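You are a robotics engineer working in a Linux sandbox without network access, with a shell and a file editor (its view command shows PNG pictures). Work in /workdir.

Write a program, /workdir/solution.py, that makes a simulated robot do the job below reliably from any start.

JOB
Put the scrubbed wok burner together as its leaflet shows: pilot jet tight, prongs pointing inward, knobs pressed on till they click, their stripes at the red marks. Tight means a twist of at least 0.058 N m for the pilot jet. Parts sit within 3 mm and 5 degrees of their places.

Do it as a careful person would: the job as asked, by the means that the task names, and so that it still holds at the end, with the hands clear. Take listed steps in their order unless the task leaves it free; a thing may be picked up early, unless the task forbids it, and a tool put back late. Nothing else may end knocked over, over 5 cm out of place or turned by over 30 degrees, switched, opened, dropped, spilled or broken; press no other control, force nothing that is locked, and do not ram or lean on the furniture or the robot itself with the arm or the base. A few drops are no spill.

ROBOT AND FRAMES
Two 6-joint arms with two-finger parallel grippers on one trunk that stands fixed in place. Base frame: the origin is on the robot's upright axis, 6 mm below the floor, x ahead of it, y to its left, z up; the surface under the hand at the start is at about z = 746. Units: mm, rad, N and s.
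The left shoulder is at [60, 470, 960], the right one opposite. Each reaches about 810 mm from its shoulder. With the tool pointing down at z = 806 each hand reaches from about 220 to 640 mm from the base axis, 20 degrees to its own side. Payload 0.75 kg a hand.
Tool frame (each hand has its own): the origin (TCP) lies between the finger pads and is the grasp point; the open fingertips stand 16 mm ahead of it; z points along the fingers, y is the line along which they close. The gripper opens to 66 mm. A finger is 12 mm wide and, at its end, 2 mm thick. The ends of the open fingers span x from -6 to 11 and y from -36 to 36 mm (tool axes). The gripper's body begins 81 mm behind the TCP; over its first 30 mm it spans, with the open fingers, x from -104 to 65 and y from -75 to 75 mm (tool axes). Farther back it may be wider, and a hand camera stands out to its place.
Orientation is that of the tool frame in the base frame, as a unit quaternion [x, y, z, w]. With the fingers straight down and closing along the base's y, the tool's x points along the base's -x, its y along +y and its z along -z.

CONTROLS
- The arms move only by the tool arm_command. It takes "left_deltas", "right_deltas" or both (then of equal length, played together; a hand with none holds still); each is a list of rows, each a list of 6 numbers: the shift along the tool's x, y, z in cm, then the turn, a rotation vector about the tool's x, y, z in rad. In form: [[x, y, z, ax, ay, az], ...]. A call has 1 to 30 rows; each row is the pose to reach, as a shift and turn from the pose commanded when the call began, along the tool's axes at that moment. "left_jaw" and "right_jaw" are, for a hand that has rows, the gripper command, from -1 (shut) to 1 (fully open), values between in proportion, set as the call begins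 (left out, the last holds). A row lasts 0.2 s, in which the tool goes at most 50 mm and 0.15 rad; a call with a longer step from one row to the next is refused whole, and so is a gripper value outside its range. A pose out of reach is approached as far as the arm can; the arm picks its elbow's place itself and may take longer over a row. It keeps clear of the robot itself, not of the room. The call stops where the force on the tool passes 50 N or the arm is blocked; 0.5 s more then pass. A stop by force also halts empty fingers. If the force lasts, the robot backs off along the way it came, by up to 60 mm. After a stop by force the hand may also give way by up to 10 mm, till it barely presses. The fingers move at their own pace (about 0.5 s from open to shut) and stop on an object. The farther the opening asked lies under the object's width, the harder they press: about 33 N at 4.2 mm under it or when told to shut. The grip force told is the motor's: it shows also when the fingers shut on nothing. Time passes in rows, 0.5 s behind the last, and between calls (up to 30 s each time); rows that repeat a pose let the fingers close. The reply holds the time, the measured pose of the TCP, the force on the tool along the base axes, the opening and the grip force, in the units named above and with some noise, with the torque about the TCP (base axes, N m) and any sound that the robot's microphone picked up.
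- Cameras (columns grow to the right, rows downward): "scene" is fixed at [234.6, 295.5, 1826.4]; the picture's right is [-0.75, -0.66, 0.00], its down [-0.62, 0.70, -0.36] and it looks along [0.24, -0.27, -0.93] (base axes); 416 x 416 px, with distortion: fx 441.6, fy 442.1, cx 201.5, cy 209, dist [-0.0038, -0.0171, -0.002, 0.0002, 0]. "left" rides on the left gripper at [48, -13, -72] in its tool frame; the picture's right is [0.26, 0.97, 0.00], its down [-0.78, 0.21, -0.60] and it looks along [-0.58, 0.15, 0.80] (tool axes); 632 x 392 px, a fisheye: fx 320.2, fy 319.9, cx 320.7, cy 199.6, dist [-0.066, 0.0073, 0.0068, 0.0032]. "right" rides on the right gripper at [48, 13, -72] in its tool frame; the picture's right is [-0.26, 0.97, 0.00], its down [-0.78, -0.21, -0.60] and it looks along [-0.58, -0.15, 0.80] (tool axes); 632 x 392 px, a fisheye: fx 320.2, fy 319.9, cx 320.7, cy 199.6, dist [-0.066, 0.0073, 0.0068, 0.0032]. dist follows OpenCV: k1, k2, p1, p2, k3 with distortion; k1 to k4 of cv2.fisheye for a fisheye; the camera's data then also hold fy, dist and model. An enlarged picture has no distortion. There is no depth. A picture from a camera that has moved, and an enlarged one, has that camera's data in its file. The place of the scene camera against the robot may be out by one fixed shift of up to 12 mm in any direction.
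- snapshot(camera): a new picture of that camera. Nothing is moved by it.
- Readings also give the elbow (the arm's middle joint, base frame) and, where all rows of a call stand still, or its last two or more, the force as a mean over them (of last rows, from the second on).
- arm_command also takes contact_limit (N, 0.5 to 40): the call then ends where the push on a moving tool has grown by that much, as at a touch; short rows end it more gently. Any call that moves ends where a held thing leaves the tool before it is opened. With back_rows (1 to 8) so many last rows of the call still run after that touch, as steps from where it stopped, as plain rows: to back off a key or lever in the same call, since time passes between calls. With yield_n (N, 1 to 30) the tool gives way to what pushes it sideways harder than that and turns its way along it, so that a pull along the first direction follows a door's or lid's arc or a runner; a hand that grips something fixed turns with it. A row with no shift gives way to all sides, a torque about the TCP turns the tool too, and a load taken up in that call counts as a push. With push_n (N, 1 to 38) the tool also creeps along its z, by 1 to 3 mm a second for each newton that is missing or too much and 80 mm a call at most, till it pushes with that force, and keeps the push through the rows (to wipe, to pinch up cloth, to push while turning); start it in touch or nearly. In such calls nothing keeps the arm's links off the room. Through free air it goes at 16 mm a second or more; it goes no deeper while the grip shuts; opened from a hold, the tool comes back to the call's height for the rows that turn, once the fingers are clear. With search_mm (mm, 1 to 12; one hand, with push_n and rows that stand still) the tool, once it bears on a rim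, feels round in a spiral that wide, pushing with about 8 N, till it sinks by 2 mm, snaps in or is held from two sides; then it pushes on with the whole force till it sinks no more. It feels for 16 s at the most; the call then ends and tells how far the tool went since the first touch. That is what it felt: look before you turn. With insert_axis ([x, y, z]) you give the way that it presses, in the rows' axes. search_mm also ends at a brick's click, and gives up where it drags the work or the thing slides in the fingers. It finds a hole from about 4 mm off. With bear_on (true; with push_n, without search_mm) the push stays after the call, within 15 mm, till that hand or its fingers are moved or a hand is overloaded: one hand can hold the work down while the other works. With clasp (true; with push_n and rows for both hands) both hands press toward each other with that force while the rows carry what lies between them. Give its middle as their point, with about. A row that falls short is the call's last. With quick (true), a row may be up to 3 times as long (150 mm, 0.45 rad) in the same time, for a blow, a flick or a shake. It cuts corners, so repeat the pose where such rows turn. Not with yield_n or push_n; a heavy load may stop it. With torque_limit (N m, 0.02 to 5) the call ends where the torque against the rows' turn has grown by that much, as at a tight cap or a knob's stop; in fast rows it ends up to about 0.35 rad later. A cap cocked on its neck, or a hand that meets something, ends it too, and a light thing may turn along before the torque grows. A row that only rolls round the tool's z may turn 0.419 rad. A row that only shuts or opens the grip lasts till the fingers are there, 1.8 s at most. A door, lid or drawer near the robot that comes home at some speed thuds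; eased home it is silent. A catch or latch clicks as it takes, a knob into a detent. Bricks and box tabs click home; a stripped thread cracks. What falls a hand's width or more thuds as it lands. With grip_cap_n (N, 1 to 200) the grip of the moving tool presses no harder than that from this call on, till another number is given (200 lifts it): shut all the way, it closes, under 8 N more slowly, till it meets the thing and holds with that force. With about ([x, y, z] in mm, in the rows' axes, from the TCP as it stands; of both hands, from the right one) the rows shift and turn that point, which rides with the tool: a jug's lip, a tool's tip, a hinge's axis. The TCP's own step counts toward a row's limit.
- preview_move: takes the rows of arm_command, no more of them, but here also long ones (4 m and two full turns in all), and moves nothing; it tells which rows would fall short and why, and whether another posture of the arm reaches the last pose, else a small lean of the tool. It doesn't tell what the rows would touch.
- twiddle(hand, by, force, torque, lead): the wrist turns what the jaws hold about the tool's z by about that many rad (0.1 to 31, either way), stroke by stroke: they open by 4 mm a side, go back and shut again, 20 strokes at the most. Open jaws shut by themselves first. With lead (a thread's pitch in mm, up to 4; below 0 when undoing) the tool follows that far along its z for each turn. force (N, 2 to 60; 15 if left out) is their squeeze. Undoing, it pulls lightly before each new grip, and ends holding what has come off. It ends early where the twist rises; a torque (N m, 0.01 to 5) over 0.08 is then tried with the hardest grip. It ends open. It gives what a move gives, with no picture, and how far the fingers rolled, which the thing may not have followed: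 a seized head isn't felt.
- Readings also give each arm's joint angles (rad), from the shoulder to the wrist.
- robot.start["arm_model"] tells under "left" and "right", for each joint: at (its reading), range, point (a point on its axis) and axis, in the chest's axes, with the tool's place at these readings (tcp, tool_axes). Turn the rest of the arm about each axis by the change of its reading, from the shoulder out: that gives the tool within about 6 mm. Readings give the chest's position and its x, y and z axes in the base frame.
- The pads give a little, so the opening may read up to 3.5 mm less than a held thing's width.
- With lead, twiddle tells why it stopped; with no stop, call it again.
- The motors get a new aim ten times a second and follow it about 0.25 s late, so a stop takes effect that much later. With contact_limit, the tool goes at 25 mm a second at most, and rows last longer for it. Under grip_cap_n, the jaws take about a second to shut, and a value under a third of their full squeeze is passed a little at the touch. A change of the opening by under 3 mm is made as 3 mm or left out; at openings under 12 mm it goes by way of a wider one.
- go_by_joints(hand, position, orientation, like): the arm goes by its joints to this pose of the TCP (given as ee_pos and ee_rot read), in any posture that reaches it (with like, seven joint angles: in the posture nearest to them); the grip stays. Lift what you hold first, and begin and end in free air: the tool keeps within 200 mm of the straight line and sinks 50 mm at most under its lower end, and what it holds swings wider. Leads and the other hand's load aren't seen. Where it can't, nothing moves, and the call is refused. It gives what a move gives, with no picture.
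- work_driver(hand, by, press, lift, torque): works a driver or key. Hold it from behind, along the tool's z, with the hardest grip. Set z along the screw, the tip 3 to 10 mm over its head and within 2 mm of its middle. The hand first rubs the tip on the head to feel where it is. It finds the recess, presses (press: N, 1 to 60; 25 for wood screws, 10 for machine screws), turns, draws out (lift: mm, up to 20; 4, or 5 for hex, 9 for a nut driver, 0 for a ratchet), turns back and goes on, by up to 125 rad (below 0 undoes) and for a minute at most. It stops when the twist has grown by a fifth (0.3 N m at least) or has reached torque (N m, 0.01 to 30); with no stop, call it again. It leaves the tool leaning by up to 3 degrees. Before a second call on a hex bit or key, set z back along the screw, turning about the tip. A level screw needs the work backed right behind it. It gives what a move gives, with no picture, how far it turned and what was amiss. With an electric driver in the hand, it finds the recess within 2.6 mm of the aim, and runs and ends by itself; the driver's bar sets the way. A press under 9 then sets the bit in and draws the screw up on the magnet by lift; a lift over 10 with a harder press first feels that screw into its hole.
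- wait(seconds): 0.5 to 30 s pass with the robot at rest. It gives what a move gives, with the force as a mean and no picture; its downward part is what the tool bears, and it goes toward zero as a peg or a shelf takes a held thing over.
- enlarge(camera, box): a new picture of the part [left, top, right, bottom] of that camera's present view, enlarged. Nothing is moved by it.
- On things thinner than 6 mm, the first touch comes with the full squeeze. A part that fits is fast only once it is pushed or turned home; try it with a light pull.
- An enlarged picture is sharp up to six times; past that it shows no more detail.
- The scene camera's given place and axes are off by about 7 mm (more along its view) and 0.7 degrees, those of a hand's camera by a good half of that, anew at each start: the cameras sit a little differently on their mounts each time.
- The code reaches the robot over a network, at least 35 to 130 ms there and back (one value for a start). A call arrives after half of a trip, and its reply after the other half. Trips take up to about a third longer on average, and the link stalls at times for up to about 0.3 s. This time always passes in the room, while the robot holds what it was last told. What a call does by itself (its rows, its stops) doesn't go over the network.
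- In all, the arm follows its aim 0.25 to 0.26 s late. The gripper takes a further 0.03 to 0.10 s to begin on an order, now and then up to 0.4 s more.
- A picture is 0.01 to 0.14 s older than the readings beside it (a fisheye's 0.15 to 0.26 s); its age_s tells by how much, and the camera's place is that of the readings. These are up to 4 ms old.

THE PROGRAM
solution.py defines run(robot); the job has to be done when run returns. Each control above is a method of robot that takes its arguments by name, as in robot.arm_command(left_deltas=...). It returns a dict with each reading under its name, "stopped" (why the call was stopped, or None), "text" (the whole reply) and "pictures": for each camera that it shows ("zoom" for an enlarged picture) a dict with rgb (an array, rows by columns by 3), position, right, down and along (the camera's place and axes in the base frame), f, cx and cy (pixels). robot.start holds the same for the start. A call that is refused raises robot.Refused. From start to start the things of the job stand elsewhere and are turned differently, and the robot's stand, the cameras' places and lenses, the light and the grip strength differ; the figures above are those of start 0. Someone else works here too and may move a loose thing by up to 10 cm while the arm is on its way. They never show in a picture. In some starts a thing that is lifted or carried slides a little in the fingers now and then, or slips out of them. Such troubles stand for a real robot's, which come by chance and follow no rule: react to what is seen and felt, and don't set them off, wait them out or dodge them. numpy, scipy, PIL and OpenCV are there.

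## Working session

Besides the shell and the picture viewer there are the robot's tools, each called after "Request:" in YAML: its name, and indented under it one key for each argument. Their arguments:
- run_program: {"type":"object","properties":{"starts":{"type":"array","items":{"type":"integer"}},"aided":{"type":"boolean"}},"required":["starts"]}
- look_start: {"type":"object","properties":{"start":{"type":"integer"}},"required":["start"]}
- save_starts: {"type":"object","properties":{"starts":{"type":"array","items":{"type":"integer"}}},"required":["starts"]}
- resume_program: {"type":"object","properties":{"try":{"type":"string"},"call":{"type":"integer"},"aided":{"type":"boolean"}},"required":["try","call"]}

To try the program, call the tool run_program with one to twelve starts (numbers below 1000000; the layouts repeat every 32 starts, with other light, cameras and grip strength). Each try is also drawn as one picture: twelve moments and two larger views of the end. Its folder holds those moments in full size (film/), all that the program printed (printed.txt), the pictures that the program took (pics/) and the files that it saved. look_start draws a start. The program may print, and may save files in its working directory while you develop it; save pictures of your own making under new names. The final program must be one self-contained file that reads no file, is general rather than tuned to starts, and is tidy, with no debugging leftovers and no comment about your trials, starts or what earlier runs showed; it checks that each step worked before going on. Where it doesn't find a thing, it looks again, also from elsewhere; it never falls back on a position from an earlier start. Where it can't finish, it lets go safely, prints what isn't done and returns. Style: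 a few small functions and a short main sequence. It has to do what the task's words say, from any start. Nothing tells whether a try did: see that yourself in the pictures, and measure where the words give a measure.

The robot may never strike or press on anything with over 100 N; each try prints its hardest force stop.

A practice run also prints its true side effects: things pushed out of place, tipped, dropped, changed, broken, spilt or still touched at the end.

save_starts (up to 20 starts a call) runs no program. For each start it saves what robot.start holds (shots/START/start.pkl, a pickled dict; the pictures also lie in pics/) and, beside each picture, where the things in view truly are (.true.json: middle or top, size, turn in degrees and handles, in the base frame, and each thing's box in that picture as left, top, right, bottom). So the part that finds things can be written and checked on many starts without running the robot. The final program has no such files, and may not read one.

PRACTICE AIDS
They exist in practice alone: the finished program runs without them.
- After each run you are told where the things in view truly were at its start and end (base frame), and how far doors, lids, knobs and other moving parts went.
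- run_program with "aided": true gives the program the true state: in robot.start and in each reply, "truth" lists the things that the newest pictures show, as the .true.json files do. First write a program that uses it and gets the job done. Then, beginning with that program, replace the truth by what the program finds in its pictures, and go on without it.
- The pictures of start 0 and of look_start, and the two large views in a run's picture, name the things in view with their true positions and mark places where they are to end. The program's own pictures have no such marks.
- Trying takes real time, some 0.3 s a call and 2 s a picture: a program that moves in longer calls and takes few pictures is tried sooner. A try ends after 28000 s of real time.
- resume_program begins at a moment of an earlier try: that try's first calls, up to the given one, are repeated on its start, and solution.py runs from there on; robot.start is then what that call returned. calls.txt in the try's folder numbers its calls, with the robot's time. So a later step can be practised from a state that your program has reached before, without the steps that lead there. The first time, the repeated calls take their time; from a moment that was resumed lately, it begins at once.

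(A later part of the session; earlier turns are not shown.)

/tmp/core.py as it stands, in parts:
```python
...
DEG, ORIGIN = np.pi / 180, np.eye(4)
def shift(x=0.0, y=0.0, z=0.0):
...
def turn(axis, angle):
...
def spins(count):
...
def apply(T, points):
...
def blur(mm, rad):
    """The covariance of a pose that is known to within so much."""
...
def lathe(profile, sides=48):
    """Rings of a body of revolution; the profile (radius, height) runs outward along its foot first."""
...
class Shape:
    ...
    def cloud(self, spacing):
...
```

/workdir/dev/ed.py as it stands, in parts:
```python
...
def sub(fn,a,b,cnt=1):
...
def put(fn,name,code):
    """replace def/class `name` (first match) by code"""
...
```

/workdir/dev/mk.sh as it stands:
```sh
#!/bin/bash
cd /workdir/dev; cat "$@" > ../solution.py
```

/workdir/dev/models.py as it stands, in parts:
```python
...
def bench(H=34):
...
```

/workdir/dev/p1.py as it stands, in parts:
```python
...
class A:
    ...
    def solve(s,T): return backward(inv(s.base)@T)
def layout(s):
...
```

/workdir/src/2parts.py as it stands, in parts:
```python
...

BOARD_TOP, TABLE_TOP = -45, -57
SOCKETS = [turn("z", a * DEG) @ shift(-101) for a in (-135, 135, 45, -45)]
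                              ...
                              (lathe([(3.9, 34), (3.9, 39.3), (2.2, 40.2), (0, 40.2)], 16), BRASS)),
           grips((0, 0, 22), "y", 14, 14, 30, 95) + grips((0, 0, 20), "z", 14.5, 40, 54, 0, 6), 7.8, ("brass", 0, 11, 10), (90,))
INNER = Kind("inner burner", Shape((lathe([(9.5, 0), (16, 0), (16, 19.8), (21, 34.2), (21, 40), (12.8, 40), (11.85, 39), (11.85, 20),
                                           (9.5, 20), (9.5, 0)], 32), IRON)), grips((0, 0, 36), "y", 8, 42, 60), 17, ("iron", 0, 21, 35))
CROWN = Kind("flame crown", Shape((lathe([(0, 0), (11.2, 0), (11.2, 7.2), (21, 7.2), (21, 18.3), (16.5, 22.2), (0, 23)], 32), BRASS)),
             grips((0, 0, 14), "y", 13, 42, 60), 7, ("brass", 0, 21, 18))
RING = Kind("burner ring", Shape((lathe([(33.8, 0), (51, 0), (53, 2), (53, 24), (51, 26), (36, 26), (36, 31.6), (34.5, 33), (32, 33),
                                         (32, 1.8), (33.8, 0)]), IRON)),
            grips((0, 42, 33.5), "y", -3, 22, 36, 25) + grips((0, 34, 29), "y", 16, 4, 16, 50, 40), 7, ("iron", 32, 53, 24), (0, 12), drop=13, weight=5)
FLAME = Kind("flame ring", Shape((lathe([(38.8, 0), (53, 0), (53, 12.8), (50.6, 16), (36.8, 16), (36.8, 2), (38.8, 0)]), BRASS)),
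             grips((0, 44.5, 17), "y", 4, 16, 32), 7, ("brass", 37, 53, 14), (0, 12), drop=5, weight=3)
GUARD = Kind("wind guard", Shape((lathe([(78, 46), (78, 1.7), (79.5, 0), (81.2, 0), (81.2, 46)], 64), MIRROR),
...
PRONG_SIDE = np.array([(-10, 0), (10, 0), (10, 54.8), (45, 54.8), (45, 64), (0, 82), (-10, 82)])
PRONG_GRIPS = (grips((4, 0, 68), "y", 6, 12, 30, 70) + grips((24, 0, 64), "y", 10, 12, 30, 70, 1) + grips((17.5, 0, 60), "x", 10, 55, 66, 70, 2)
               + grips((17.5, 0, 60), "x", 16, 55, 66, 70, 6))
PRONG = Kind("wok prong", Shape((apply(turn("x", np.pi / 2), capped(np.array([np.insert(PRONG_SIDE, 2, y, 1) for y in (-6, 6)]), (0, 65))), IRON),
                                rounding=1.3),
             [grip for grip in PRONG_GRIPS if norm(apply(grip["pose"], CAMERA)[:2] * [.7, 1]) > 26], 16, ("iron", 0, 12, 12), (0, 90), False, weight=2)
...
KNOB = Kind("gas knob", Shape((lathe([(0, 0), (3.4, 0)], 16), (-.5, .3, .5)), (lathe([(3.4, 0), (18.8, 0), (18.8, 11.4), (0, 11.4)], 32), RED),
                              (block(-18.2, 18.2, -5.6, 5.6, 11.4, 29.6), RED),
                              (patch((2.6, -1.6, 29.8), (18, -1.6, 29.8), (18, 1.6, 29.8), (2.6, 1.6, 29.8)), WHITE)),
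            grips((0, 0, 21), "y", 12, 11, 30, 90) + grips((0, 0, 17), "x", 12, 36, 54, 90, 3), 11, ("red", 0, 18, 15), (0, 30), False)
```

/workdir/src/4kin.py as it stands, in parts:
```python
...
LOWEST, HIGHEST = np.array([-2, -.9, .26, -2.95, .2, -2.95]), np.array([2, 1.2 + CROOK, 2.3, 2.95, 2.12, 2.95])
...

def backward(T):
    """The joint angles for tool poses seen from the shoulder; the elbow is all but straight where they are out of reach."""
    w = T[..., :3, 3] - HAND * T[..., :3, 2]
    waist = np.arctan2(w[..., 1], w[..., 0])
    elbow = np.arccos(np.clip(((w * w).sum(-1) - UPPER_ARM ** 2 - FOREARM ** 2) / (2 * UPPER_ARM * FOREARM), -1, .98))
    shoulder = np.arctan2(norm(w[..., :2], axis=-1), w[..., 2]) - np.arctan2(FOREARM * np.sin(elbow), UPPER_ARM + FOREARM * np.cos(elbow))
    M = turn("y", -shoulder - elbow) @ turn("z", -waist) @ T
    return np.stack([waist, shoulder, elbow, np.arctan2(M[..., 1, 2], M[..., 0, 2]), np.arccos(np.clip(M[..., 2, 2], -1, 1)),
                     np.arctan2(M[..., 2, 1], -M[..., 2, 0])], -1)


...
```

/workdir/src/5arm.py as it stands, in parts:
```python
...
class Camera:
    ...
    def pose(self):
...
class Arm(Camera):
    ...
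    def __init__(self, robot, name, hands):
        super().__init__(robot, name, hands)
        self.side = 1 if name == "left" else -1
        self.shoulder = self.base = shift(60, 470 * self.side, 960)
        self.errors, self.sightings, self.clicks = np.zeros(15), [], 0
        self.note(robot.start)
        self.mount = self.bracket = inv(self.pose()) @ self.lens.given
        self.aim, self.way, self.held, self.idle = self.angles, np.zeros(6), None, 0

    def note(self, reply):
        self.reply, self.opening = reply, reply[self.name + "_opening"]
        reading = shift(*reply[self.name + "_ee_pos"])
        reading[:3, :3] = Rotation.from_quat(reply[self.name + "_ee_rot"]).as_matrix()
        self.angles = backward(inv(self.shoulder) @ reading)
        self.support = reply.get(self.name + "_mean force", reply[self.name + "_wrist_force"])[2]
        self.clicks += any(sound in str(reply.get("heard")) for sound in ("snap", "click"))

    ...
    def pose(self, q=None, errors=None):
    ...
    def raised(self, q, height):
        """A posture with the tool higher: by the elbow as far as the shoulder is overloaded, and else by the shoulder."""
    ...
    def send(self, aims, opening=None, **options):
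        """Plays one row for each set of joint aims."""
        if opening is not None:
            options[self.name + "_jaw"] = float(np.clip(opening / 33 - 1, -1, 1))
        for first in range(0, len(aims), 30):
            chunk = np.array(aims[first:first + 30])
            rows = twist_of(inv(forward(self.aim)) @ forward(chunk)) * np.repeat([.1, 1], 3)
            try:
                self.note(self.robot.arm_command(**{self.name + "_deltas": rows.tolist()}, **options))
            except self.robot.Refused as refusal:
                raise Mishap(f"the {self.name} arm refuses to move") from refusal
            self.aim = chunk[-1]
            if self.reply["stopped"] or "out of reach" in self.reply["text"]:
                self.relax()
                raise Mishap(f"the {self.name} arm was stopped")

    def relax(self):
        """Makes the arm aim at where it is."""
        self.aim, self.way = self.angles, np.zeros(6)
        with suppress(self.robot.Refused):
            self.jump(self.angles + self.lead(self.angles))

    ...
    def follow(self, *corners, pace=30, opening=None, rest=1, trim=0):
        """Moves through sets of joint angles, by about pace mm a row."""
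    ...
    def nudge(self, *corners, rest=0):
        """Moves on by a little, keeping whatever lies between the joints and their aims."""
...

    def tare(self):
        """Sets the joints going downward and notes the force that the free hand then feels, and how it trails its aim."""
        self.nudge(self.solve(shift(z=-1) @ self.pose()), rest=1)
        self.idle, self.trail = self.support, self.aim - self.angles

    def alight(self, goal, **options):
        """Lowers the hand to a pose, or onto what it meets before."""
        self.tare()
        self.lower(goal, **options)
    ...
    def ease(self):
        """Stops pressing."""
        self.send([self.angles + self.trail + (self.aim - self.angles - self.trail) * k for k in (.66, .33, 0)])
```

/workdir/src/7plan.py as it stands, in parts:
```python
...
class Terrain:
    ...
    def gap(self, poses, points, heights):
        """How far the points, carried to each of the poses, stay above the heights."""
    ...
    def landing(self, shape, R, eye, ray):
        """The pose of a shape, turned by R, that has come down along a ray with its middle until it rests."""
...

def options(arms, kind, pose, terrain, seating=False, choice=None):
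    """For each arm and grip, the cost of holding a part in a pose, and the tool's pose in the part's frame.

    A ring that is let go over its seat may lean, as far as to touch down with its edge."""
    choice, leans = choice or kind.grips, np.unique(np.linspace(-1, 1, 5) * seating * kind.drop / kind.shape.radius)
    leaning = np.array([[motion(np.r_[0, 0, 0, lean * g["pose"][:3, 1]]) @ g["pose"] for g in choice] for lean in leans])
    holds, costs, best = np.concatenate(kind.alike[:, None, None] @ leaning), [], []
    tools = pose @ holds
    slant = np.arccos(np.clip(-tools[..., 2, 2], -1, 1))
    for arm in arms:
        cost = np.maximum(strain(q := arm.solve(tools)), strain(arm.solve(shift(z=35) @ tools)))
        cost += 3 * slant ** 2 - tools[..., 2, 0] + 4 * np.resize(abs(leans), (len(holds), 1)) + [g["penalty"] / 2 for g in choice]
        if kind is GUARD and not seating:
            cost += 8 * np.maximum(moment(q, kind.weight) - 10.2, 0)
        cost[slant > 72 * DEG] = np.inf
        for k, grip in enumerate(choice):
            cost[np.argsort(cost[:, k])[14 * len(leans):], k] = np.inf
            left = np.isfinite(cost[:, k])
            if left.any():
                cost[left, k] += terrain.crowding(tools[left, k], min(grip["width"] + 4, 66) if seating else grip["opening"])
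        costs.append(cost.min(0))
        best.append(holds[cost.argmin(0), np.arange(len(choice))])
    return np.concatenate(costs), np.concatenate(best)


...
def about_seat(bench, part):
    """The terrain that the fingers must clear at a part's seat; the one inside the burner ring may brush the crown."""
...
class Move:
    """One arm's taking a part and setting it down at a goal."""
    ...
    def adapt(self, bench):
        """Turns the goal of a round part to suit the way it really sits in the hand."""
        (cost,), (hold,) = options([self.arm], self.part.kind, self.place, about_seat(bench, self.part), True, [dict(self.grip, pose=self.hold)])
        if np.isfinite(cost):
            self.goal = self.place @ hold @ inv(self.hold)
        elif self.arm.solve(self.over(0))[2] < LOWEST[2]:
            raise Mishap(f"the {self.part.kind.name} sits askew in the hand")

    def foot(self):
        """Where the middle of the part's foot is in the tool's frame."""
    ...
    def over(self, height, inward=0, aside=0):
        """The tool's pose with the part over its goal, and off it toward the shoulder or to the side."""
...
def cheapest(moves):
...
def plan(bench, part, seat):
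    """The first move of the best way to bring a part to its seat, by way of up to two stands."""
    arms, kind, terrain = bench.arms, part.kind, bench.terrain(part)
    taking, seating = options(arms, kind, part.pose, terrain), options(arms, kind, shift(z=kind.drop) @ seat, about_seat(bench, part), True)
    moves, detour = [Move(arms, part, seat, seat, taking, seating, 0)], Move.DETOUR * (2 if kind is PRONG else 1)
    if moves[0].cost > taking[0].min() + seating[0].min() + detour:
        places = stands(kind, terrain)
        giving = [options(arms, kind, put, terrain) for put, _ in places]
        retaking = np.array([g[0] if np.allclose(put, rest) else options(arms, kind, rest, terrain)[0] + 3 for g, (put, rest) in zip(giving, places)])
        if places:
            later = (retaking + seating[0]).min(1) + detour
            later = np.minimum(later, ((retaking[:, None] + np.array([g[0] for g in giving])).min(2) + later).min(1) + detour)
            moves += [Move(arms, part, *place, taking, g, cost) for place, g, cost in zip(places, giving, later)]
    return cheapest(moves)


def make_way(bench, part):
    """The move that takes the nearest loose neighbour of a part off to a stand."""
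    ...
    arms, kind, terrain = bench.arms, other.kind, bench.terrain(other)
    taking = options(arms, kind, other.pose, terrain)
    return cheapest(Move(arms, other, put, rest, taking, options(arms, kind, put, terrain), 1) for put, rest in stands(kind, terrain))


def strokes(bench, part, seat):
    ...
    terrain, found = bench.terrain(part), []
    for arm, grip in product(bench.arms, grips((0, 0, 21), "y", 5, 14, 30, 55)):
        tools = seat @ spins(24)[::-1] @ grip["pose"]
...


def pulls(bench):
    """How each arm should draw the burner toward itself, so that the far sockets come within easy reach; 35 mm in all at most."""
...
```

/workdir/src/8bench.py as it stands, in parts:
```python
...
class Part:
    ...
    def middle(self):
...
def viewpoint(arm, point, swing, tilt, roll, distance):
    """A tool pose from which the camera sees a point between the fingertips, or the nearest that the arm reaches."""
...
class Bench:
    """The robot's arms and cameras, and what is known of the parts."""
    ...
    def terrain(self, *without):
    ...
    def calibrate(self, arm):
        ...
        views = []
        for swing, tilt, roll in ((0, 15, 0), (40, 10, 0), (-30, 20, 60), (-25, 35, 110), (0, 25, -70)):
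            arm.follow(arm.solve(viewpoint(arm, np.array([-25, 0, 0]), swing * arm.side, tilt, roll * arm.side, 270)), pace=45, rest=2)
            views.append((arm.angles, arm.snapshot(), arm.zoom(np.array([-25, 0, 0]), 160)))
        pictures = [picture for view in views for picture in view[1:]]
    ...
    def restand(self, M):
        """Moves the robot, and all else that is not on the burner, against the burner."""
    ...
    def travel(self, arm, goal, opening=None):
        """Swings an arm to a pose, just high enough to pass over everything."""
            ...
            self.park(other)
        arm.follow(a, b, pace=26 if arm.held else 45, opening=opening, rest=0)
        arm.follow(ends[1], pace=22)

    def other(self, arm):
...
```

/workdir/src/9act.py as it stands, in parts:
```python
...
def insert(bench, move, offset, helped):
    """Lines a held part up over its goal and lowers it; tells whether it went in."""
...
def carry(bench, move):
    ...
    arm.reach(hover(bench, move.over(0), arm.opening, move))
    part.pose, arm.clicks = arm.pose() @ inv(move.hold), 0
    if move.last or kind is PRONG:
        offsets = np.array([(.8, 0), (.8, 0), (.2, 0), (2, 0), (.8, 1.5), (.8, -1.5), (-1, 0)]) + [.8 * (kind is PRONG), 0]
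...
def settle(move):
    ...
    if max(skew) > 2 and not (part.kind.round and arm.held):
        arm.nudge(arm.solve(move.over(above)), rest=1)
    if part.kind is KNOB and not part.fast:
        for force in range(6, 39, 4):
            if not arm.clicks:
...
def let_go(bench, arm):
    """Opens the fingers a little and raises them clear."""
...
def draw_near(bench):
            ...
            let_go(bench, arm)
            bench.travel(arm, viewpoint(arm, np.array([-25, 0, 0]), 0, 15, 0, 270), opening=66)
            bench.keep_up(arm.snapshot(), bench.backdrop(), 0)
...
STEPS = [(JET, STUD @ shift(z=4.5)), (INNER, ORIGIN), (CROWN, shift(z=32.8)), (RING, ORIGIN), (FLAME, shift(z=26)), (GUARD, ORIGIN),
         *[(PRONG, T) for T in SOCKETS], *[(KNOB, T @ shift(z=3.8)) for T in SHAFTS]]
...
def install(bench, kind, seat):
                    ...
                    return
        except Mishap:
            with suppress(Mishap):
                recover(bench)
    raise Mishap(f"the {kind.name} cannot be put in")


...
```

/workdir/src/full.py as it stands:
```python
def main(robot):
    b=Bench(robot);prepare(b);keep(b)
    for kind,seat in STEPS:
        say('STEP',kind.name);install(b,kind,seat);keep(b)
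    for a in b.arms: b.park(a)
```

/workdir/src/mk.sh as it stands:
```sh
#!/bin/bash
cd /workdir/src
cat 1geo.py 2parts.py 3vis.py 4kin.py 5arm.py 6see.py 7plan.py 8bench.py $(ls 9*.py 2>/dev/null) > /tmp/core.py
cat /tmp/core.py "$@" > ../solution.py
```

View /workdir/runs/037_start27/o0099.jpg

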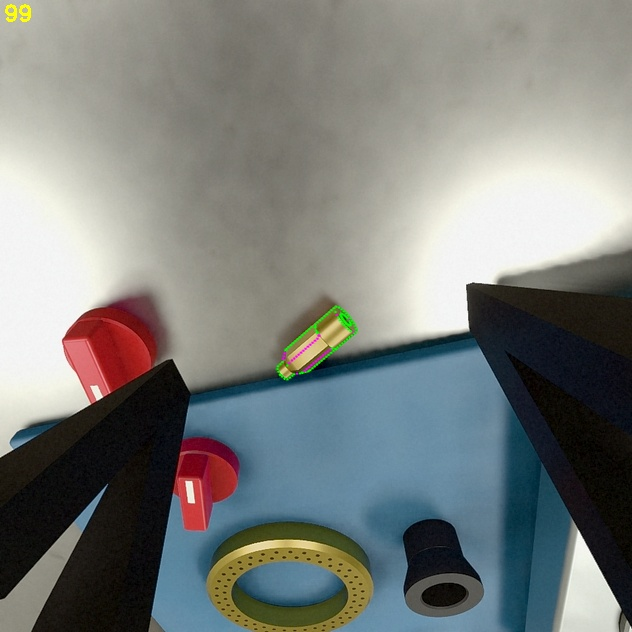

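```bash
cd /workdir && cat > /tmp/e.py <<'EOF'
import sys;sys.path.insert(0,'/workdir/dev')
from ed import *
put('2parts.py','grips','''
def grips(point, across, reach, width, opening, slants=(0, 60), penalty=0):
    """Tool poses, in a part's frame, that pinch it across an axis at a point, from a range of slants about that axis."""
    line = shift(*point) @ {"x": turn("z", np.pi / 2), "y": ORIGIN, "z": turn("x", np.pi / 2)}[across]
    return [dict(pose=line @ turn("y", np.pi + slant * DEG) @ flip @ shift(-3.6, 0, -reach), width=width, opening=opening, penalty=penalty)
            for slant in range(-175, 181, 5) if slants[0] <= abs(slant) <= slants[1] for flip in spins(2)]
''')
sub('2parts.py','''grips((0, 0, 22), "y", 14, 14, 30, 95) + grips((0, 0, 20), "z", 14.5, 40, 54, 0, 6), 7.8,''',
'''grips((0, 0, 22), "y", 14, 14, 30, (0, 95)) + grips((0, 0, 20), "z", 14.5, 40, 54, (0, 0), 6)
           + [grip for z in (8, 18, 28) for grip in grips((0, 0, z), "y", 14, 14, 23, (85, 95), 8)], 7.8,''')
sub('2parts.py',''' grips((0, 0, 36), "y", 8, 42, 60), 17,''','''
             grips((0, 0, 36), "y", 8, 42, 60) + grips((0, 0, 12), "y", 13, 32, 50, (85, 140), 6), 17,''')
sub('2parts.py','grips((0, 0, 14), "y", 13, 42, 60)','grips((0, 0, 14), "y", 13, 42, 60, (0, 140))')
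sub('2parts.py','22, 36, 25) + grips((0, 34, 29), "y", 16, 4, 16, 50, 40), 7,','''22, 36, (0, 25)) + grips((0, 34, 29), "y", 16, 4, 16, (0, 50), 40),
            7,''')
sub('2parts.py','grips((0, 44.5, 17), "y", 4, 16, 32), 7, ("brass", 37, 53, 14), (0, 12), drop=5','grips((0, 44.5, 18), "y", 4, 16, 32), 7, ("brass", 37, 53, 14), (0, 12), drop=8')
sub('2parts.py','''PRONG_GRIPS = (grips((4, 0, 68), "y", 6, 12, 30, 70) + grips((24, 0, 64), "y", 10, 12, 30, 70, 1) + grips((17.5, 0, 60), "x", 10, 55, 66, 70, 2)
               + grips((17.5, 0, 60), "x", 16, 55, 66, 70, 6))''','''PRONG_GRIPS = (grips((4, 0, 68), "y", 6, 12, 30, (0, 70)) + grips((24, 0, 64), "y", 10, 12, 30, (0, 70), 1)
               + grips((17.5, 0, 60), "x", 10, 55, 66, (0, 70), 2) + grips((17.5, 0, 60), "x", 16, 55, 66, (0, 70), 6)
               + [grip for z in (20, 42) for grip in grips((0, 0, z), "x", 14, 20, 34, (80, 100), 6)])''')
sub('2parts.py','11, 30, 90) + grips((0, 0, 17), "x", 12, 36, 54, 90, 3)','11, 30, (0, 90)) + grips((0, 0, 17), "x", 12, 36, 54, (0, 100), 3)')
sub('7plan.py','5, 14, 30, 55)','5, 14, 30, (0, 55))')
put('7plan.py','stands','''
def free_places(radius, terrain):
    """Patches of the table in front of the burner on which nothing lies."""
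    clear = lathe([(r, 1) for r in np.arange(0, radius + 5, 10)]).reshape(-1, 3)
    return [T for y in range(-240, 161, 80) if terrain.gap(T := shift(-190 - max(radius, 70), y, TABLE_TOP), clear, terrain.wide) > 0]


def stands(part, terrain):
    """Ways to set a part down for a new grip: the pose to let go in, and the pose in which it then rests."""
    kind, lying = part.kind, part.pose[2, 2] < .7
    turns = [(R, R) for R in spins(1 if kind.round else 8)]
    if kind is PRONG and not lying:
        return [(T @ R, T @ R) for T in SOCKETS for R in spins(2) if terrain.gap(T, np.array([[0, 0, 20]]), terrain.near) > 0]
    if kind is PRONG:
        turns = [(R, R) for R in spins(8) @ turn("x", np.copysign(np.pi / 2, part.pose[2, 1]))]
    elif kind is KNOB:
        turns += [(R @ turn("x", lean * DEG), R) for R in spins(8) for lean in (35, -35)]
    elif lying:
        turns += [(R, R) for R in spins(8) @ turn("y", np.pi / 2)]
    return [tuple(T @ shift(z=-apply(R, kind.shape.cloud(5))[:, 2].min()) @ R for R in pair)
            for T in free_places(kind.shape.radius, terrain) for pair in turns]
''')
sub('7plan.py','places = stands(kind, terrain)','places = stands(part, terrain)')
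sub('7plan.py','''    return cheapest(Move(arms, other, put, rest, taking, options(arms, kind, put, terrain), 1) for put, rest in stands(kind, terrain))''',
'''    return cheapest(Move(arms, other, put, rest, taking, options(arms, kind, put, terrain), 1) for put, rest in stands(other, terrain)
                    if norm(other.middle() - part.middle()) < 120 < norm(put[:3, 3] - part.middle()))''')
sub('7plan.py','''def options(arms, kind, pose, terrain, seating=False, choice=None):''','''def options(arms, kind, pose, terrain, seating=0, choice=None):''')
sub('7plan.py','''A ring that is let go over its seat may lean, as far as to touch down with its edge."""''','''A ring that is let go over its seat may lean; with a seating of 1, as far as to touch down with its edge."""''')
sub('7plan.py','about_seat(bench, self.part), True,','about_seat(bench, self.part), 1.1,')
sub('7plan.py','about_seat(bench, part), True)','about_seat(bench, part), .6)')
# riding pose
sub('5arm.py','''        self.angles = backward(inv(self.shoulder) @ reading)
''','''        angles = backward(inv(self.shoulder) @ reading, 0)
        if self.held:
            self.held.pose = self.pose(angles) @ inv(self.pose()) @ self.held.pose
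        self.angles = angles
''')
sub('4kin.py','def backward(T):','def backward(T, bend=.2):')
sub('4kin.py','the elbow is all but straight where they are out of reach','where they are out of reach the elbow keeps the least bend')
sub('4kin.py','-1, .98))','-1, np.cos(bend)))')
sub('5arm.py','self.errors, self.sightings, self.clicks = np.zeros(15), [], 0','self.errors, self.sightings, self.held, self.clicks, self.stops = np.zeros(15), [], None, 0, 0')
sub('5arm.py','self.aim, self.way, self.held, self.idle = self.angles, np.zeros(6), None, 0','self.aim, self.way = self.angles, np.zeros(6)')
sub('5arm.py','''                self.relax()
''','''                self.stops += bool(self.reply["stopped"])
                self.relax()
''')
put('5arm.py','tare','''
    def tare(self):
        """Sets shoulder and elbow going downward and notes the force that the free hand then feels, and how it trails its aim."""
        q = self.solve(shift(z=-1) @ self.pose())
        q[1:3] = np.maximum(q, self.angles + .0005)[1:3]
        self.nudge(q, rest=1)
        self.idle, self.trail, self.trend = self.support, self.aim - self.angles, self.way
''')
sub('5arm.py','''for k in (.66, .33, 0)])
''','''for k in (.66, .33, 0)])
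        self.way = self.trend
''')
sub('8bench.py','''            arm.follow(arm.solve(viewpoint(arm, np.array([-25, 0, 0]), swing * arm.side, tilt, roll * arm.side, 270)), pace=45, rest=2)
''','''            q = arm.solve(viewpoint(arm, np.array([-25, 0, 0]), swing * arm.side, tilt, roll * arm.side, 270))
            arm.follow(np.clip(q, LOWEST, HIGHEST), pace=45, rest=2)
''')
sub('8bench.py','''        arm.follow(a, b, pace=26 if arm.held else 45, opening=opening, rest=0)
        arm.follow(ends[1], pace=22)
''','''        arm.follow(a, b, pace=26 if arm.held else 45, rest=0)
        arm.follow(ends[1], pace=22, opening=opening)
''')
sub('9act.py','''    part.pose, arm.clicks = arm.pose() @ inv(move.hold), 0
''','''    arm.clicks = 0
''')
sub('9act.py','''        arm.nudge(arm.solve(move.over(above)), rest=1)
''','''        arm.nudge(arm.solve(move.over(above)), rest=1)
        arm.alight(move.over(part.kind.drop - 2), point=move.foot(), within=None, push=2.5)
''')
put('9act.py','recover','''
def set_aside(bench, arm):
    """Sets down what a hand holds: where it is, or from over the burner on the nearest free patch of the table."""
    part = arm.held
    if norm(part.middle()[:2]) < 150 + part.kind.shape.radius and part.middle()[2] > 0:
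        arm.follow(arm.raised(arm.angles, 50), pace=10)
        place = min(free_places(part.kind.shape.radius, bench.terrain(part)), key=lambda T: norm(T[:3, 3] - part.middle()), default=shift(-270))
        bench.travel(arm, shift(*place[:3, 3] - part.middle() + [0, 0, 80]) @ arm.pose())
    arm.alight(shift(z=TABLE_TOP - part.middle()[2]) @ arm.pose(), within=10, push=2.5)
    part.spread = blur(4, .15)


def recover(bench):
    """Empties both hands and raises them clear."""
    for arm in bench.arms:
        with suppress(Mishap):
            if arm.held and arm.opening > 1.5:
                set_aside(bench, arm)
        with suppress(Mishap):
            let_go(bench, arm)
''')
sub('9act.py','''        except Mishap:
            with suppress(Mishap):
                recover(bench)
''','''        except Mishap:
            if sum(arm.stops for arm in bench.arms) > 3:
                raise
            recover(bench)
''')
EOF
python3 /tmp/e.py; sed -i 's/np.array(\[-25, 0, 0\])/DECK/g' src/8bench.py src/9act.py; sed -i 's/^BOARD_TOP, TABLE_TOP = -45, -57/DECK, BOARD_TOP, TABLE_TOP = np.array([-25, 0, 0]), -45, -57/' src/2parts.py; src/mk.sh dbg.py full.py
cat > dev/p6.py <<'EOF'
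# fallen parts: plan chains from random poses
from p1 import *
class Sc: mount=ORIGIN
rng=np.random.default_rng(int(sys.argv[1]))
for it in range(int(sys.argv[2])):
    s=int(rng.integers(32));n=int(rng.choice([1,1,2,2,6,7,9,10]));W,P=layout(s);b=Bench.__new__(Bench);b.arms=[A('L',W),A('R',W)];b.stand=W;b.board=ORIGIN;b.parts=[Part(k,T) for k,T in P];b.scene=Sc()
    for a in b.arms: a.shoulder=inv(W)@a.base;a.held=None
    for kind,seat in STEPS[:n]:
        p=[p for p in b.parts if p.kind is kind and p.seat is None][0];p.pose=p.seat=seat
    b.restand(shift(*-pulls(b).sum(0)))
    kind,seat=STEPS[n];p=[p for p in b.parts if p.kind is kind and p.seat is None][0]
    tilt={PRONG:[90,-90],INNER:[82,180],CROWN:[30,180,180],KNOB:[125,30]}[kind];tilt=rng.choice(tilt)
    R=turn('z',rng.uniform(0,6.28))@turn('x',tilt*DEG);xy=[rng.uniform(-80,40),rng.uniform(160,250)] if kind is PRONG else [rng.uniform(-260,-220),rng.uniform(-150,0)]
    p.pose=b.terrain(p).landing(kind.shape,R,np.r_[xy,500],np.array([0,0,-1.]));w='';t0=time.time()
    for _ in range(5):
        m=plan(b,p,seat)
        if not m: w+='XXX';break
        w+=' %s%02d%s%s'%(m.arm.name,round(np.degrees(np.arccos(-m.hold[2,2]))),'u' if m.hold[2,0]>0 else 'd','.~=#'[min(3,m.grip['penalty'])]);p.pose=m.rest
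        if m.last: w+='%.0f'%m.cost;break
    print(s,n,kind.name,tilt,np.round(xy),w,'%.0fs'%(time.time()-t0),flush=True)
EOF
cd dev; export OMP_NUM_THREADS=1; (timeout 500 python3 p6.py 1 12 > /tmp/a.txt 2>&1 &  timeout 500 python3 p6.py 2 12 > /tmp/b.txt 2>&1; wait); cat /tmp/a.txt /tmp/b.txt
```

```text
15 6 wok prong -90 [ 34. 188.]  L70u#12 1s
30 9 wok prong 90 [-31. 209.] XXX 1s
2 1 inner burner 180 [-247.  -32.]  L135u# L50u.4 4s
24 1 inner burner 82 [-255.  -90.]  L45u.3 4s
28 1 inner burner 180 [-249.  -77.]  L135u# L55u.4 10s
8 1 inner burner 180 [-231.  -69.]  R135u# L50u.4 6s
29 2 flame crown 180 [-239. -133.]  R135u. L45u.4 13s
5 2 flame crown 180 [-235.  -12.]  R130u. R50u.4 12s
13 1 inner burner 180 [-258.  -54.]  R135d# R55u.4 5s
16 9 wok prong -90 [-49. 236.]  L100u# R50d#12 2s
18 6 wok prong -90 [-62. 234.]  L85d# L50u#11 1s
16 1 inner burner 180 [-252.  -30.]  R140d# R50u.4 5s
26 2 flame crown 30 [-256.  -60.]  L25u.0 0s
9 9 wok prong -90 [-73. 185.]  L80u# R55d#11 2s
6 7 wok prong 90 [-28. 220.]  L90d# R50d#13 1s
17 10 gas knob 125 [-221.  -48.]  L80u# L10u.-0 7s
12 2 flame crown 30 [-240.  -16.]  L25u.0 0s
5 10 gas knob 30 [-223.  -79.]  R25u# L10u.-0 7s
18 7 wok prong -90 [-56. 240.] XXX 1s
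3 6 wok prong -90 [ -3. 197.]  L95u# L45u#10 1s
18 6 wok prong -90 [-27. 240.]  L95u# L50u#11 1s
18 2 flame crown 180 [-240.  -46.]  R140d. R55u.4 13s
20 2 flame crown 180 [-256. -144.]  R130u. R55u.4 15s
16 6 wok prong -90 [ 28. 235.] XXX 0s
```

```bash
cd /workdir && sed -i 's/"x", 14, 20, 34, (80, 100), 6)/"x", 14, 20, 34, (75, 115), 6)/' src/2parts.py && src/mk.sh dbg.py full.py; cd dev; export OMP_NUM_THREADS=1; (python3 p3.py 27 9 8 > /tmp/a.txt 2>&1 &  python3 p3.py 31 24 13 > /tmp/b.txt 2>&1; wait); cat /tmp/a.txt /tmp/b.txt; python3 -m pyflakes ../solution.py 2>/dev/null | head
```

```text
27 <19,19>R90u.R50u.4 R30u.1 R35u.1 R40u#R25u.0 R25u.2 L30u.R15u.-0 L40d.R25d=R50d~13 L40d.R25d=R35d=7 L40d.R25d=R10u=4 L40d.6 [810, 688]
 9 <33,0>R95u.R55u.4 R50u.4 R20u.L35u.1 R15u.L25u.1 R40u.5 L20u.2 L45u=6 L10d.R55d=15 L35d=5 L15d.1 [717, 731]
 8 R95u.<19,19>L50u.4 R10u.L35u.1 R45u.5 R40u#R20u.L25u.1 R40u.4 L25u.1 L45u=7 L10d.R50u=8 L35d=6 L10d.1 [704, 744]
31 <33,0>R70u.5 R30u.1 R40u.6 R25u.1 R25u.2 L30u.R20u.0 L25d.L55u=12 R30d=R35d=9 L55u=9 L25d.2 [742, 693]
24 R50u.4 L30u.3 R35u.L15u.-0 R25u.L10u.-0 R10u.L10u.1 L10u.-0 L15d=3 L35d~5 L15d=3 L00d.0 [621, 752]
13 <12,26>R60u.4 R40u.4 R40u.3 R35u#R15u.L25u.1 R35u.3 L25u.0 L40d=7 L10d.R50u=8 L35d=6 L10d.1 [699, 730]
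```

Request:
run_program:
  starts: [27,31,24,3,4,5,7,10]
  aided: true

```text
start 27: the program ran to its end; ended at 747 s after 518 calls; force stops 1, the hardest at 50 N; side effects: none; picture: runs/038_start27/film.png
truly, at the start (base frame, mm): inner burner middle [583.0, -271.0, 764.0], turned -93.0 degrees; flame crown middle [724.0, -293.0, 756.0], turned 63.0 degrees; burner ring middle [772.0, -422.0, 761.0], turned 86.0 degrees; flame ring middle [597.0, -364.0, 752.0], turned -4.0 degrees; wind guard middle [682.0, 146.0, 767.0], turned 74.0 degrees; wok prong middle [538.0, 233.0, 785.0], turned -93.0 degrees; wok prong middle [535.0, 181.0, 785.0], turned -93.0 degrees; wok prong middle [532.0, 129.0, 785.0], turned -93.0 degrees; wok prong middle [530.0, 77.0, 785.0], turned -93.0 degrees; pilot jet middle [443.0, -301.0, 740.0], turned -68.0 degrees; gas knob middle [489.0, -377.0, 759.0], turned 69.0 degrees; gas knob middle [416.0, -392.0, 747.0], turned -101.0 degrees; wok burner body middle [630.0, -108.0, 776.0], turned -93.0 degrees; burner board middle [637.0, -108.0, 745.0], turned -93.0 degrees
truly, at the end (base frame, mm): inner burner middle [619.0, -109.0, 812.0], turned -173.0 degrees; flame crown middle [616.0, -113.0, 835.0], turned 92.0 degrees; burner ring middle [613.0, -120.0, 812.0], turned 176.0 degrees; flame ring middle [612.0, -123.0, 829.0], turned 153.0 degrees; wind guard middle [680.0, 145.0, 767.0], turned 74.0 degrees; wok prong middle [536.0, 232.0, 785.0], turned -93.0 degrees; wok prong middle [533.0, 180.0, 785.0], turned -93.0 degrees; wok prong middle [531.0, 128.0, 785.0], turned -93.0 degrees; wok prong middle [528.0, 76.0, 785.0], turned -93.0 degrees; pilot jet middle [556.0, -103.0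, 812.0], turned -167.0 degrees; gas knob middle [487.0, -377.0, 759.0], turned 69.0 degrees; gas knob middle [416.0, -392.0, 747.0], turned -101.0 degrees; wok burner body middle [602.0, -106.0, 776.0], turned -93.0 degrees; burner board middle [635.0, -109.0, 745.0], turned -93.0 degrees; staff t-shirt middle [615.0, 426.0, 776.0], its own corners (two of the hem, then the upper outer ends) [[520.0, 422.0, 737.0], [627.0, 445.0, 734.0], [528.0, 301.0, 744.0], [549.0, 490.0, 733.0]], the middle of its top edge [724.0, 388.0, 737.0], 12% lying open; wok burner leaflet middle [910.0, -123.0, 865.0], turned -93.0 degrees
CRASH Mishap('the right arm was stopped')
real 911 s

start 31: the program ran to its end; ended at 1417 s after 1081 calls; force stops 0; side effects: none; picture: runs/038_start31/film.png
truly, at the start (base frame, mm): inner burner middle [518.0, -234.0, 762.0], turned -143.0 degrees; flame crown middle [731.0, -220.0, 753.0], turned -158.0 degrees; burner ring middle [730.0, -415.0, 758.0], turned 94.0 degrees; flame ring middle [590.0, -338.0, 750.0], turned 4.0 degrees; wind guard middle [629.0, 162.0, 765.0], turned 79.0 degrees; wok prong middle [465.0, 253.0, 783.0], turned -87.0 degrees; wok prong middle [467.0, 201.0, 783.0], turned -87.0 degrees; wok prong middle [470.0, 149.0, 783.0], turned -87.0 degrees; wok prong middle [472.0, 98.0, 783.0], turned -87.0 degrees; pilot jet middle [452.0, -237.0, 749.0], turned -14.0 degrees; gas knob middle [390.0, -308.0, 745.0], turned -171.0 degrees; gas knob middle [401.0, -367.0, 745.0], turned 121.0 degrees; wok burner body middle [591.0, -76.0, 773.0], turned -87.0 degrees; burner board middle [599.0, -75.0, 743.0], turned -87.0 degrees
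truly, at the end (base frame, mm): inner burner middle [581.0, -72.0, 807.0], turned 88.0 degrees; flame crown middle [581.0, -72.0, 830.0], turned -114.0 degrees; burner ring middle [580.0, -73.0, 803.0], turned 123.0 degrees; flame ring middle [580.0, -73.0, 821.0], turned 145.0 degrees; wind guard middle [582.0, -73.0, 810.0], turned -164.0 degrees; wok prong middle [644.0, -129.0, 828.0], turned 47.0 degrees; wok prong middle [638.0, -11.0, 828.0], turned 138.0 degrees; wok prong middle [525.0, -135.0, 828.0], turned -42.0 degrees; wok prong middle [519.0, -17.0, 828.0], turned -133.0 degrees; pilot jet middle [517.0, -76.0, 810.0], turned 136.0 degrees; gas knob middle [453.0, -130.0, 806.0], turned -88.0 degrees; gas knob middle [448.0, -30.0, 806.0], turned -88.0 degrees; folded staff t-shirt middle [341.0, 703.0, 759.0], turned -86.0 degrees; folded staff t-shirt middle [336.0, 697.0, 740.0], turned -89.0 degrees; staff t-shirt middle [521.0, 454.0, 774.0], its own corners (two of the hem, then the upper outer ends) [[427.0, 440.0, 734.0], [531.0, 473.0, 732.0], [447.0, 321.0, 742.0], [449.0, 510.0, 731.0]], the middle of its top edge [633.0, 427.0, 735.0], 12% lying open
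real 1723 s

start 24: the program ran to its end; ended at 1496 s after 1143 calls; force stops 0; side effects: burner knob1 is still touched; picture: runs/038_start24/film.png
truly, at the start (base frame, mm): inner burner middle [495.0, -64.0, 763.0], turned -87.0 degrees; flame crown middle [624.0, -58.0, 755.0], turned 56.0 degrees; burner ring middle [689.0, -193.0, 760.0], turned -176.0 degrees; flame ring middle [519.0, -236.0, 751.0], turned 97.0 degrees; wind guard middle [568.0, 360.0, 766.0], turned 168.0 degrees; wok prong middle [394.0, 431.0, 784.0], turned -87.0 degrees; wok prong middle [397.0, 379.0, 784.0], turned -87.0 degrees; wok prong middle [400.0, 327.0, 784.0], turned -87.0 degrees; wok prong middle [403.0, 275.0, 784.0], turned -87.0 degrees; pilot jet middle [342.0, -96.0, 739.0], turned 24.0 degrees; gas knob middle [336.0, -164.0, 746.0], turned -155.0 degrees; gas knob middle [355.0, -285.0, 746.0], turned -145.0 degrees; wok burner body middle [523.0, 103.0, 775.0], turned -87.0 degrees; burner board middle [531.0, 103.0, 744.0], turned -87.0 degrees
truly, at the end (base frame, mm): inner burner middle [542.0, 103.0, 808.0], turned -133.0 degrees; flame crown middle [541.0, 103.0, 832.0], turned -30.0 degrees; burner ring middle [541.0, 105.0, 805.0], turned 99.0 degrees; flame ring middle [540.0, 105.0, 822.0], turned 156.0 degrees; wind guard middle [541.0, 105.0, 811.0], turned -172.0 degrees; wok prong middle [480.0, 160.0, 829.0], turned -131.0 degrees; wok prong middle [488.0, 43.0, 829.0], turned -42.0 degrees; wok prong middle [602.0, 51.0, 828.0], turned 48.0 degrees; wok prong middle [598.0, 166.0, 829.0], turned 137.0 degrees; pilot jet middle [478.0, 101.0, 811.0], turned -156.0 degrees; gas knob middle [304.0, 34.0, 753.0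], turned 78.0 degrees; gas knob middle [355.0, -285.0, 746.0], turned -145.0 degrees; wok burner body middle [525.0, 103.0, 775.0], turned -87.0 degrees; burner board middle [531.0, 103.0, 744.0], turned -87.0 degrees
CUT
real 1781 s

start 3: the program ran to its end; ended at 1212 s after 887 calls; force stops 0; side effects: none; picture: runs/038_start3/film.png
truly, at the start (base frame, mm): inner burner middle [458.0, -170.0, 773.0], turned -100.0 degrees; flame crown middle [606.0, -209.0, 765.0], turned -38.0 degrees; burner ring middle [688.0, -350.0, 770.0], turned 179.0 degrees; flame ring middle [566.0, -312.0, 761.0], turned -95.0 degrees; wind guard middle [648.0, 219.0, 776.0], turned -96.0 degrees; wok prong middle [468.0, 322.0, 794.0], turned -96.0 degrees; wok prong middle [463.0, 270.0, 794.0], turned -96.0 degrees; wok prong middle [458.0, 219.0, 794.0], turned -96.0 degrees; wok prong middle [452.0, 167.0, 794.0], turned -96.0 degrees; pilot jet middle [354.0, -174.0, 748.0], turned 169.0 degrees; gas knob middle [312.0, -195.0, 756.0], turned -95.0 degrees; gas knob middle [310.0, -274.0, 755.0], turned 154.0 degrees; wok burner body middle [544.0, -22.0, 785.0], turned -96.0 degrees; burner board middle [552.0, -23.0, 754.0], turned -96.0 degrees
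truly, at the end (base frame, mm): inner burner middle [555.0, -30.0, 818.0], turned 162.0 degrees; flame crown middle [556.0, -29.0, 842.0], turned -105.0 degrees; burner ring middle [554.0, -31.0, 815.0], turned -135.0 degrees; flame ring middle [555.0, -31.0, 832.0], turned -174.0 degrees; wind guard middle [555.0, -31.0, 821.0], turned -88.0 degrees; wok prong middle [491.0, -83.0, 839.0], turned -50.0 degrees; wok prong middle [503.0, 33.0, 839.0], turned -140.0 degrees; wok prong middle [619.0, 23.0, 839.0], turned 129.0 degrees; wok prong middle [609.0, -94.0, 839.0], turned 40.0 degrees; pilot jet middle [491.0, -24.0, 821.0], turned -57.0 degrees; gas knob middle [429.0, 32.0, 817.0], turned -95.0 degrees; gas knob middle [310.0, -274.0, 755.0], turned 154.0 degrees; wok burner body middle [537.0, -28.0, 785.0], turned -95.0 degrees; burner board middle [552.0, -23.0, 754.0], turned -96.0 degrees; wok burner leaflet middle [824.0, -50.0, 874.0], turned -96.0 degrees
CUT
real 1532 s

start 4: the program ran to its end; ended at 1282 s after 874 calls; force stops 0; side effects: none; picture: runs/038_start4/film.png
truly, at the start (base frame, mm): inner burner middle [494.0, -130.0, 765.0], turned -92.0 degrees; flame crown middle [605.0, -127.0, 756.0], turned 160.0 degrees; burner ring middle [715.0, -322.0, 758.0], turned -139.0 degrees; flame ring middle [500.0, -255.0, 753.0], turned -92.0 degrees; wind guard middle [563.0, 264.0, 768.0], turned 92.0 degrees; wok prong middle [438.0, 372.0, 786.0], turned -92.0 degrees; wok prong middle [436.0, 320.0, 786.0], turned -92.0 degrees; wok prong middle [434.0, 268.0, 786.0], turned -92.0 degrees; wok prong middle [432.0, 216.0, 786.0], turned -92.0 degrees; pilot jet middle [349.0, -160.0, 740.0], turned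 85.0 degrees; gas knob middle [402.0, -197.0, 760.0], turned -92.0 degrees; gas knob middle [353.0, -261.0, 755.0], turned -104.0 degrees; wok burner body middle [537.0, 34.0, 776.0], turned -92.0 degrees; burner board middle [544.0, 34.0, 746.0], turned -92.0 degrees
truly, at the end (base frame, mm): inner burner middle [552.0, 36.0, 810.0], turned -154.0 degrees; flame crown middle [552.0, 37.0, 833.0], turned 136.0 degrees; burner ring middle [552.0, 34.0, 806.0], turned -48.0 degrees; flame ring middle [550.0, 35.0, 824.0], turned -179.0 degrees; wind guard middle [552.0, 36.0, 813.0], turned -26.0 degrees; wok prong middle [491.0, -20.0, 831.0], turned -48.0 degrees; wok prong middle [608.0, -27.0, 831.0], turned 42.0 degrees; wok prong middle [497.0, 96.0, 830.0], turned -138.0 degrees; wok prong middle [614.0, 91.0, 831.0], turned 131.0 degrees; pilot jet middle [488.0, 39.0, 813.0], turned -157.0 degrees; gas knob middle [424.0, 92.0, 809.0], turned -93.0 degrees; gas knob middle [419.0, -8.0, 809.0], turned -94.0 degrees; staff t-shirt middle [510.0, 567.0, 776.0], its own corners (two of the hem, then the upper outer ends) [[416.0, 562.0, 737.0], [521.0, 586.0, 734.0], [426.0, 441.0, 744.0], [443.0, 629.0, 734.0]], the middle of its top edge [620.0, 531.0, 737.0], 12% lying open
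real 1643 s

start 5: the program ran to its end; ended at 1132 s after 804 calls; force stops 0; side effects: none; picture: runs/038_start5/film.png
truly, at the start (base frame, mm): inner burner middle [461.0, -169.0, 765.0], turned 94.0 degrees; flame crown middle [620.0, -133.0, 757.0], turned 2.0 degrees; burner ring middle [692.0, -296.0, 762.0], turned 34.0 degrees; flame ring middle [506.0, -262.0, 753.0], turned -88.0 degrees; wind guard middle [566.0, 290.0, 768.0], turned -45.0 degrees; wok prong middle [407.0, 360.0, 786.0], turned -88.0 degrees; wok prong middle [408.0, 308.0, 786.0], turned -88.0 degrees; wok prong middle [410.0, 257.0, 786.0], turned -88.0 degrees; wok prong middle [411.0, 205.0, 786.0], turned -88.0 degrees; pilot jet middle [313.0, -37.0, 741.0], turned 169.0 degrees; gas knob middle [316.0, -232.0, 748.0], turned 66.0 degrees; gas knob middle [380.0, -271.0, 760.0], turned -71.0 degrees; wok burner body middle [526.0, 29.0, 777.0], turned -88.0 degrees; burner board middle [533.0, 29.0, 746.0], turned -88.0 degrees
truly, at the end (base frame, mm): inner burner middle [543.0, 30.0, 810.0], turned 180.0 degrees; flame crown middle [543.0, 31.0, 834.0], turned -35.0 degrees; burner ring middle [544.0, 28.0, 807.0], turned 72.0 degrees; flame ring middle [543.0, 28.0, 824.0], turned 29.0 degrees; wind guard middle [545.0, 28.0, 813.0], turned -164.0 degrees; wok prong middle [482.0, 86.0, 831.0], turned -134.0 degrees; wok prong middle [486.0, -32.0, 831.0], turned -43.0 degrees; wok prong middle [602.0, -25.0, 830.0], turned 47.0 degrees; wok prong middle [601.0, 90.0, 831.0], turned 137.0 degrees; pilot jet middle [479.0, 27.0, 813.0], turned -139.0 degrees; gas knob middle [411.0, 76.0, 809.0], turned -88.0 degrees; gas knob middle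 [414.0, -24.0, 809.0], turned -89.0 degrees; staff t-shirt middle [468.0, 560.0, 777.0], its own corners (two of the hem, then the upper outer ends) [[374.0, 548.0, 738.0], [478.0, 579.0, 735.0], [391.0, 428.0, 745.0], [397.0, 618.0, 734.0]], the middle of its top edge [580.0, 530.0, 738.0], 12% lying open; folded staff t-shirt middle [294.0, 813.0, 763.0], turned -87.0 degrees; folded staff t-shirt middle [289.0, 807.0, 743.0], turned -90.0 degrees
real 1444 s

start 7: the program ran to its end; ended at 1701 s after 1256 calls; force stops 0; side effects: none; picture: runs/038_start7/film.png
truly, at the start (base frame, mm): inner burner middle [505.0, -157.0, 772.0], turned -102.0 degrees; flame crown middle [605.0, -143.0, 763.0], turned 130.0 degrees; burner ring middle [742.0, -242.0, 768.0], turned -165.0 degrees; flame ring middle [559.0, -254.0, 760.0], turned -85.0 degrees; wind guard middle [617.0, 294.0, 775.0], turned -85.0 degrees; wok prong middle [420.0, 361.0, 793.0], turned -85.0 degrees; wok prong middle [425.0, 309.0, 793.0], turned -85.0 degrees; wok prong middle [430.0, 258.0, 793.0], turned -85.0 degrees; wok prong middle [435.0, 206.0, 793.0], turned -85.0 degrees; pilot jet middle [389.0, -139.0, 747.0], turned -165.0 degrees; gas knob middle [429.0, -212.0, 767.0], turned -2.0 degrees; gas knob middle [403.0, -293.0, 755.0], turned -38.0 degrees; wok burner body middle [560.0, 38.0, 783.0], turned -85.0 degrees; burner board middle [568.0, 38.0, 753.0], turned -85.0 degrees
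truly, at the end (base frame, mm): inner burner middle [551.0, 59.0, 817.0], turned 69.0 degrees; flame crown middle [551.0, 59.0, 840.0], turned 69.0 degrees; burner ring middle [552.0, 60.0, 813.0], turned -73.0 degrees; flame ring middle [552.0, 60.0, 831.0], turned 28.0 degrees; wind guard middle [553.0, 60.0, 820.0], turned -59.0 degrees; wok prong middle [497.0, -3.0, 838.0], turned -41.0 degrees; wok prong middle [488.0, 116.0, 838.0], turned -130.0 degrees; wok prong middle [616.0, 6.0, 838.0], turned 49.0 degrees; wok prong middle [607.0, 124.0, 838.0], turned 140.0 degrees; pilot jet middle [488.0, 56.0, 820.0], turned 42.0 degrees; gas knob middle [417.0, 101.0, 816.0], turned -85.0 degrees; gas knob middle [425.0, 1.0, 816.0], turned -88.0 degrees; staff t-shirt middle [468.0, 564.0, 783.0], its own corners (two of the hem, then the upper outer ends) [[375.0, 547.0, 744.0], [477.0, 584.0, 741.0], [400.0, 428.0, 751.0], [394.0, 617.0, 741.0]], the middle of its top edge [582.0, 542.0, 745.0], 12% lying open; folded staff t-shirt middle [279.0, 806.0, 769.0], turned -84.0 degrees; folded staff t-shirt middle [274.0, 799.0, 750.0], turned -86.0 degrees
real 2031 s

start 10: the program ran to its end; ended at 1461 s after 1026 calls; force stops 0; side effects: none; picture: runs/038_start10/film.png
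truly, at the start (base frame, mm): inner burner middle [480.0, -112.0, 764.0], turned -89.0 degrees; flame crown middle [540.0, -132.0, 756.0], turned 176.0 degrees; burner ring middle [690.0, -277.0, 760.0], turned 110.0 degrees; flame ring middle [501.0, -245.0, 752.0], turned 76.0 degrees; wind guard middle [653.0, 321.0, 767.0], turned -95.0 degrees; wok prong middle [472.0, 423.0, 785.0], turned -95.0 degrees; wok prong middle [467.0, 371.0, 785.0], turned -95.0 degrees; wok prong middle [463.0, 319.0, 785.0], turned -95.0 degrees; wok prong middle [458.0, 268.0, 785.0], turned -95.0 degrees; pilot jet middle [402.0, -109.0, 752.0], turned 165.0 degrees; gas knob middle [313.0, -151.0, 747.0], turned -75.0 degrees; gas knob middle [411.0, -187.0, 759.0], turned 91.0 degrees; wok burner body middle [552.0, 79.0, 776.0], turned -95.0 degrees; burner board middle [559.0, 79.0, 745.0], turned -95.0 degrees
truly, at the end (base frame, mm): inner burner middle [569.0, 77.0, 809.0], turned -129.0 degrees; flame crown middle [569.0, 76.0, 833.0], turned -15.0 degrees; burner ring middle [569.0, 78.0, 806.0], turned 100.0 degrees; flame ring middle [568.0, 77.0, 823.0], turned -150.0 degrees; wind guard middle [570.0, 78.0, 812.0], turned 164.0 degrees; wok prong middle [515.0, 143.0, 830.0], turned -140.0 degrees; wok prong middle [623.0, 14.0, 830.0], turned 40.0 degrees; wok prong middle [504.0, 25.0, 830.0], turned -50.0 degrees; wok prong middle [633.0, 132.0, 830.0], turned 130.0 degrees; pilot jet middle [505.0, 84.0, 812.0], turned -169.0 degrees; gas knob middle [434.0, 40.0, 808.0], turned -95.0 degrees; gas knob middle [443.0, 140.0, 808.0], turned -95.0 degrees; staff t-shirt middle [556.0, 614.0, 776.0], its own corners (two of the hem, then the upper outer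 ends) [[461.0, 613.0, 737.0], [568.0, 632.0, 734.0], [464.0, 492.0, 744.0], [492.0, 679.0, 733.0]], the middle of its top edge [663.0, 571.0, 737.0], 12% lying open
real 1724 s
```

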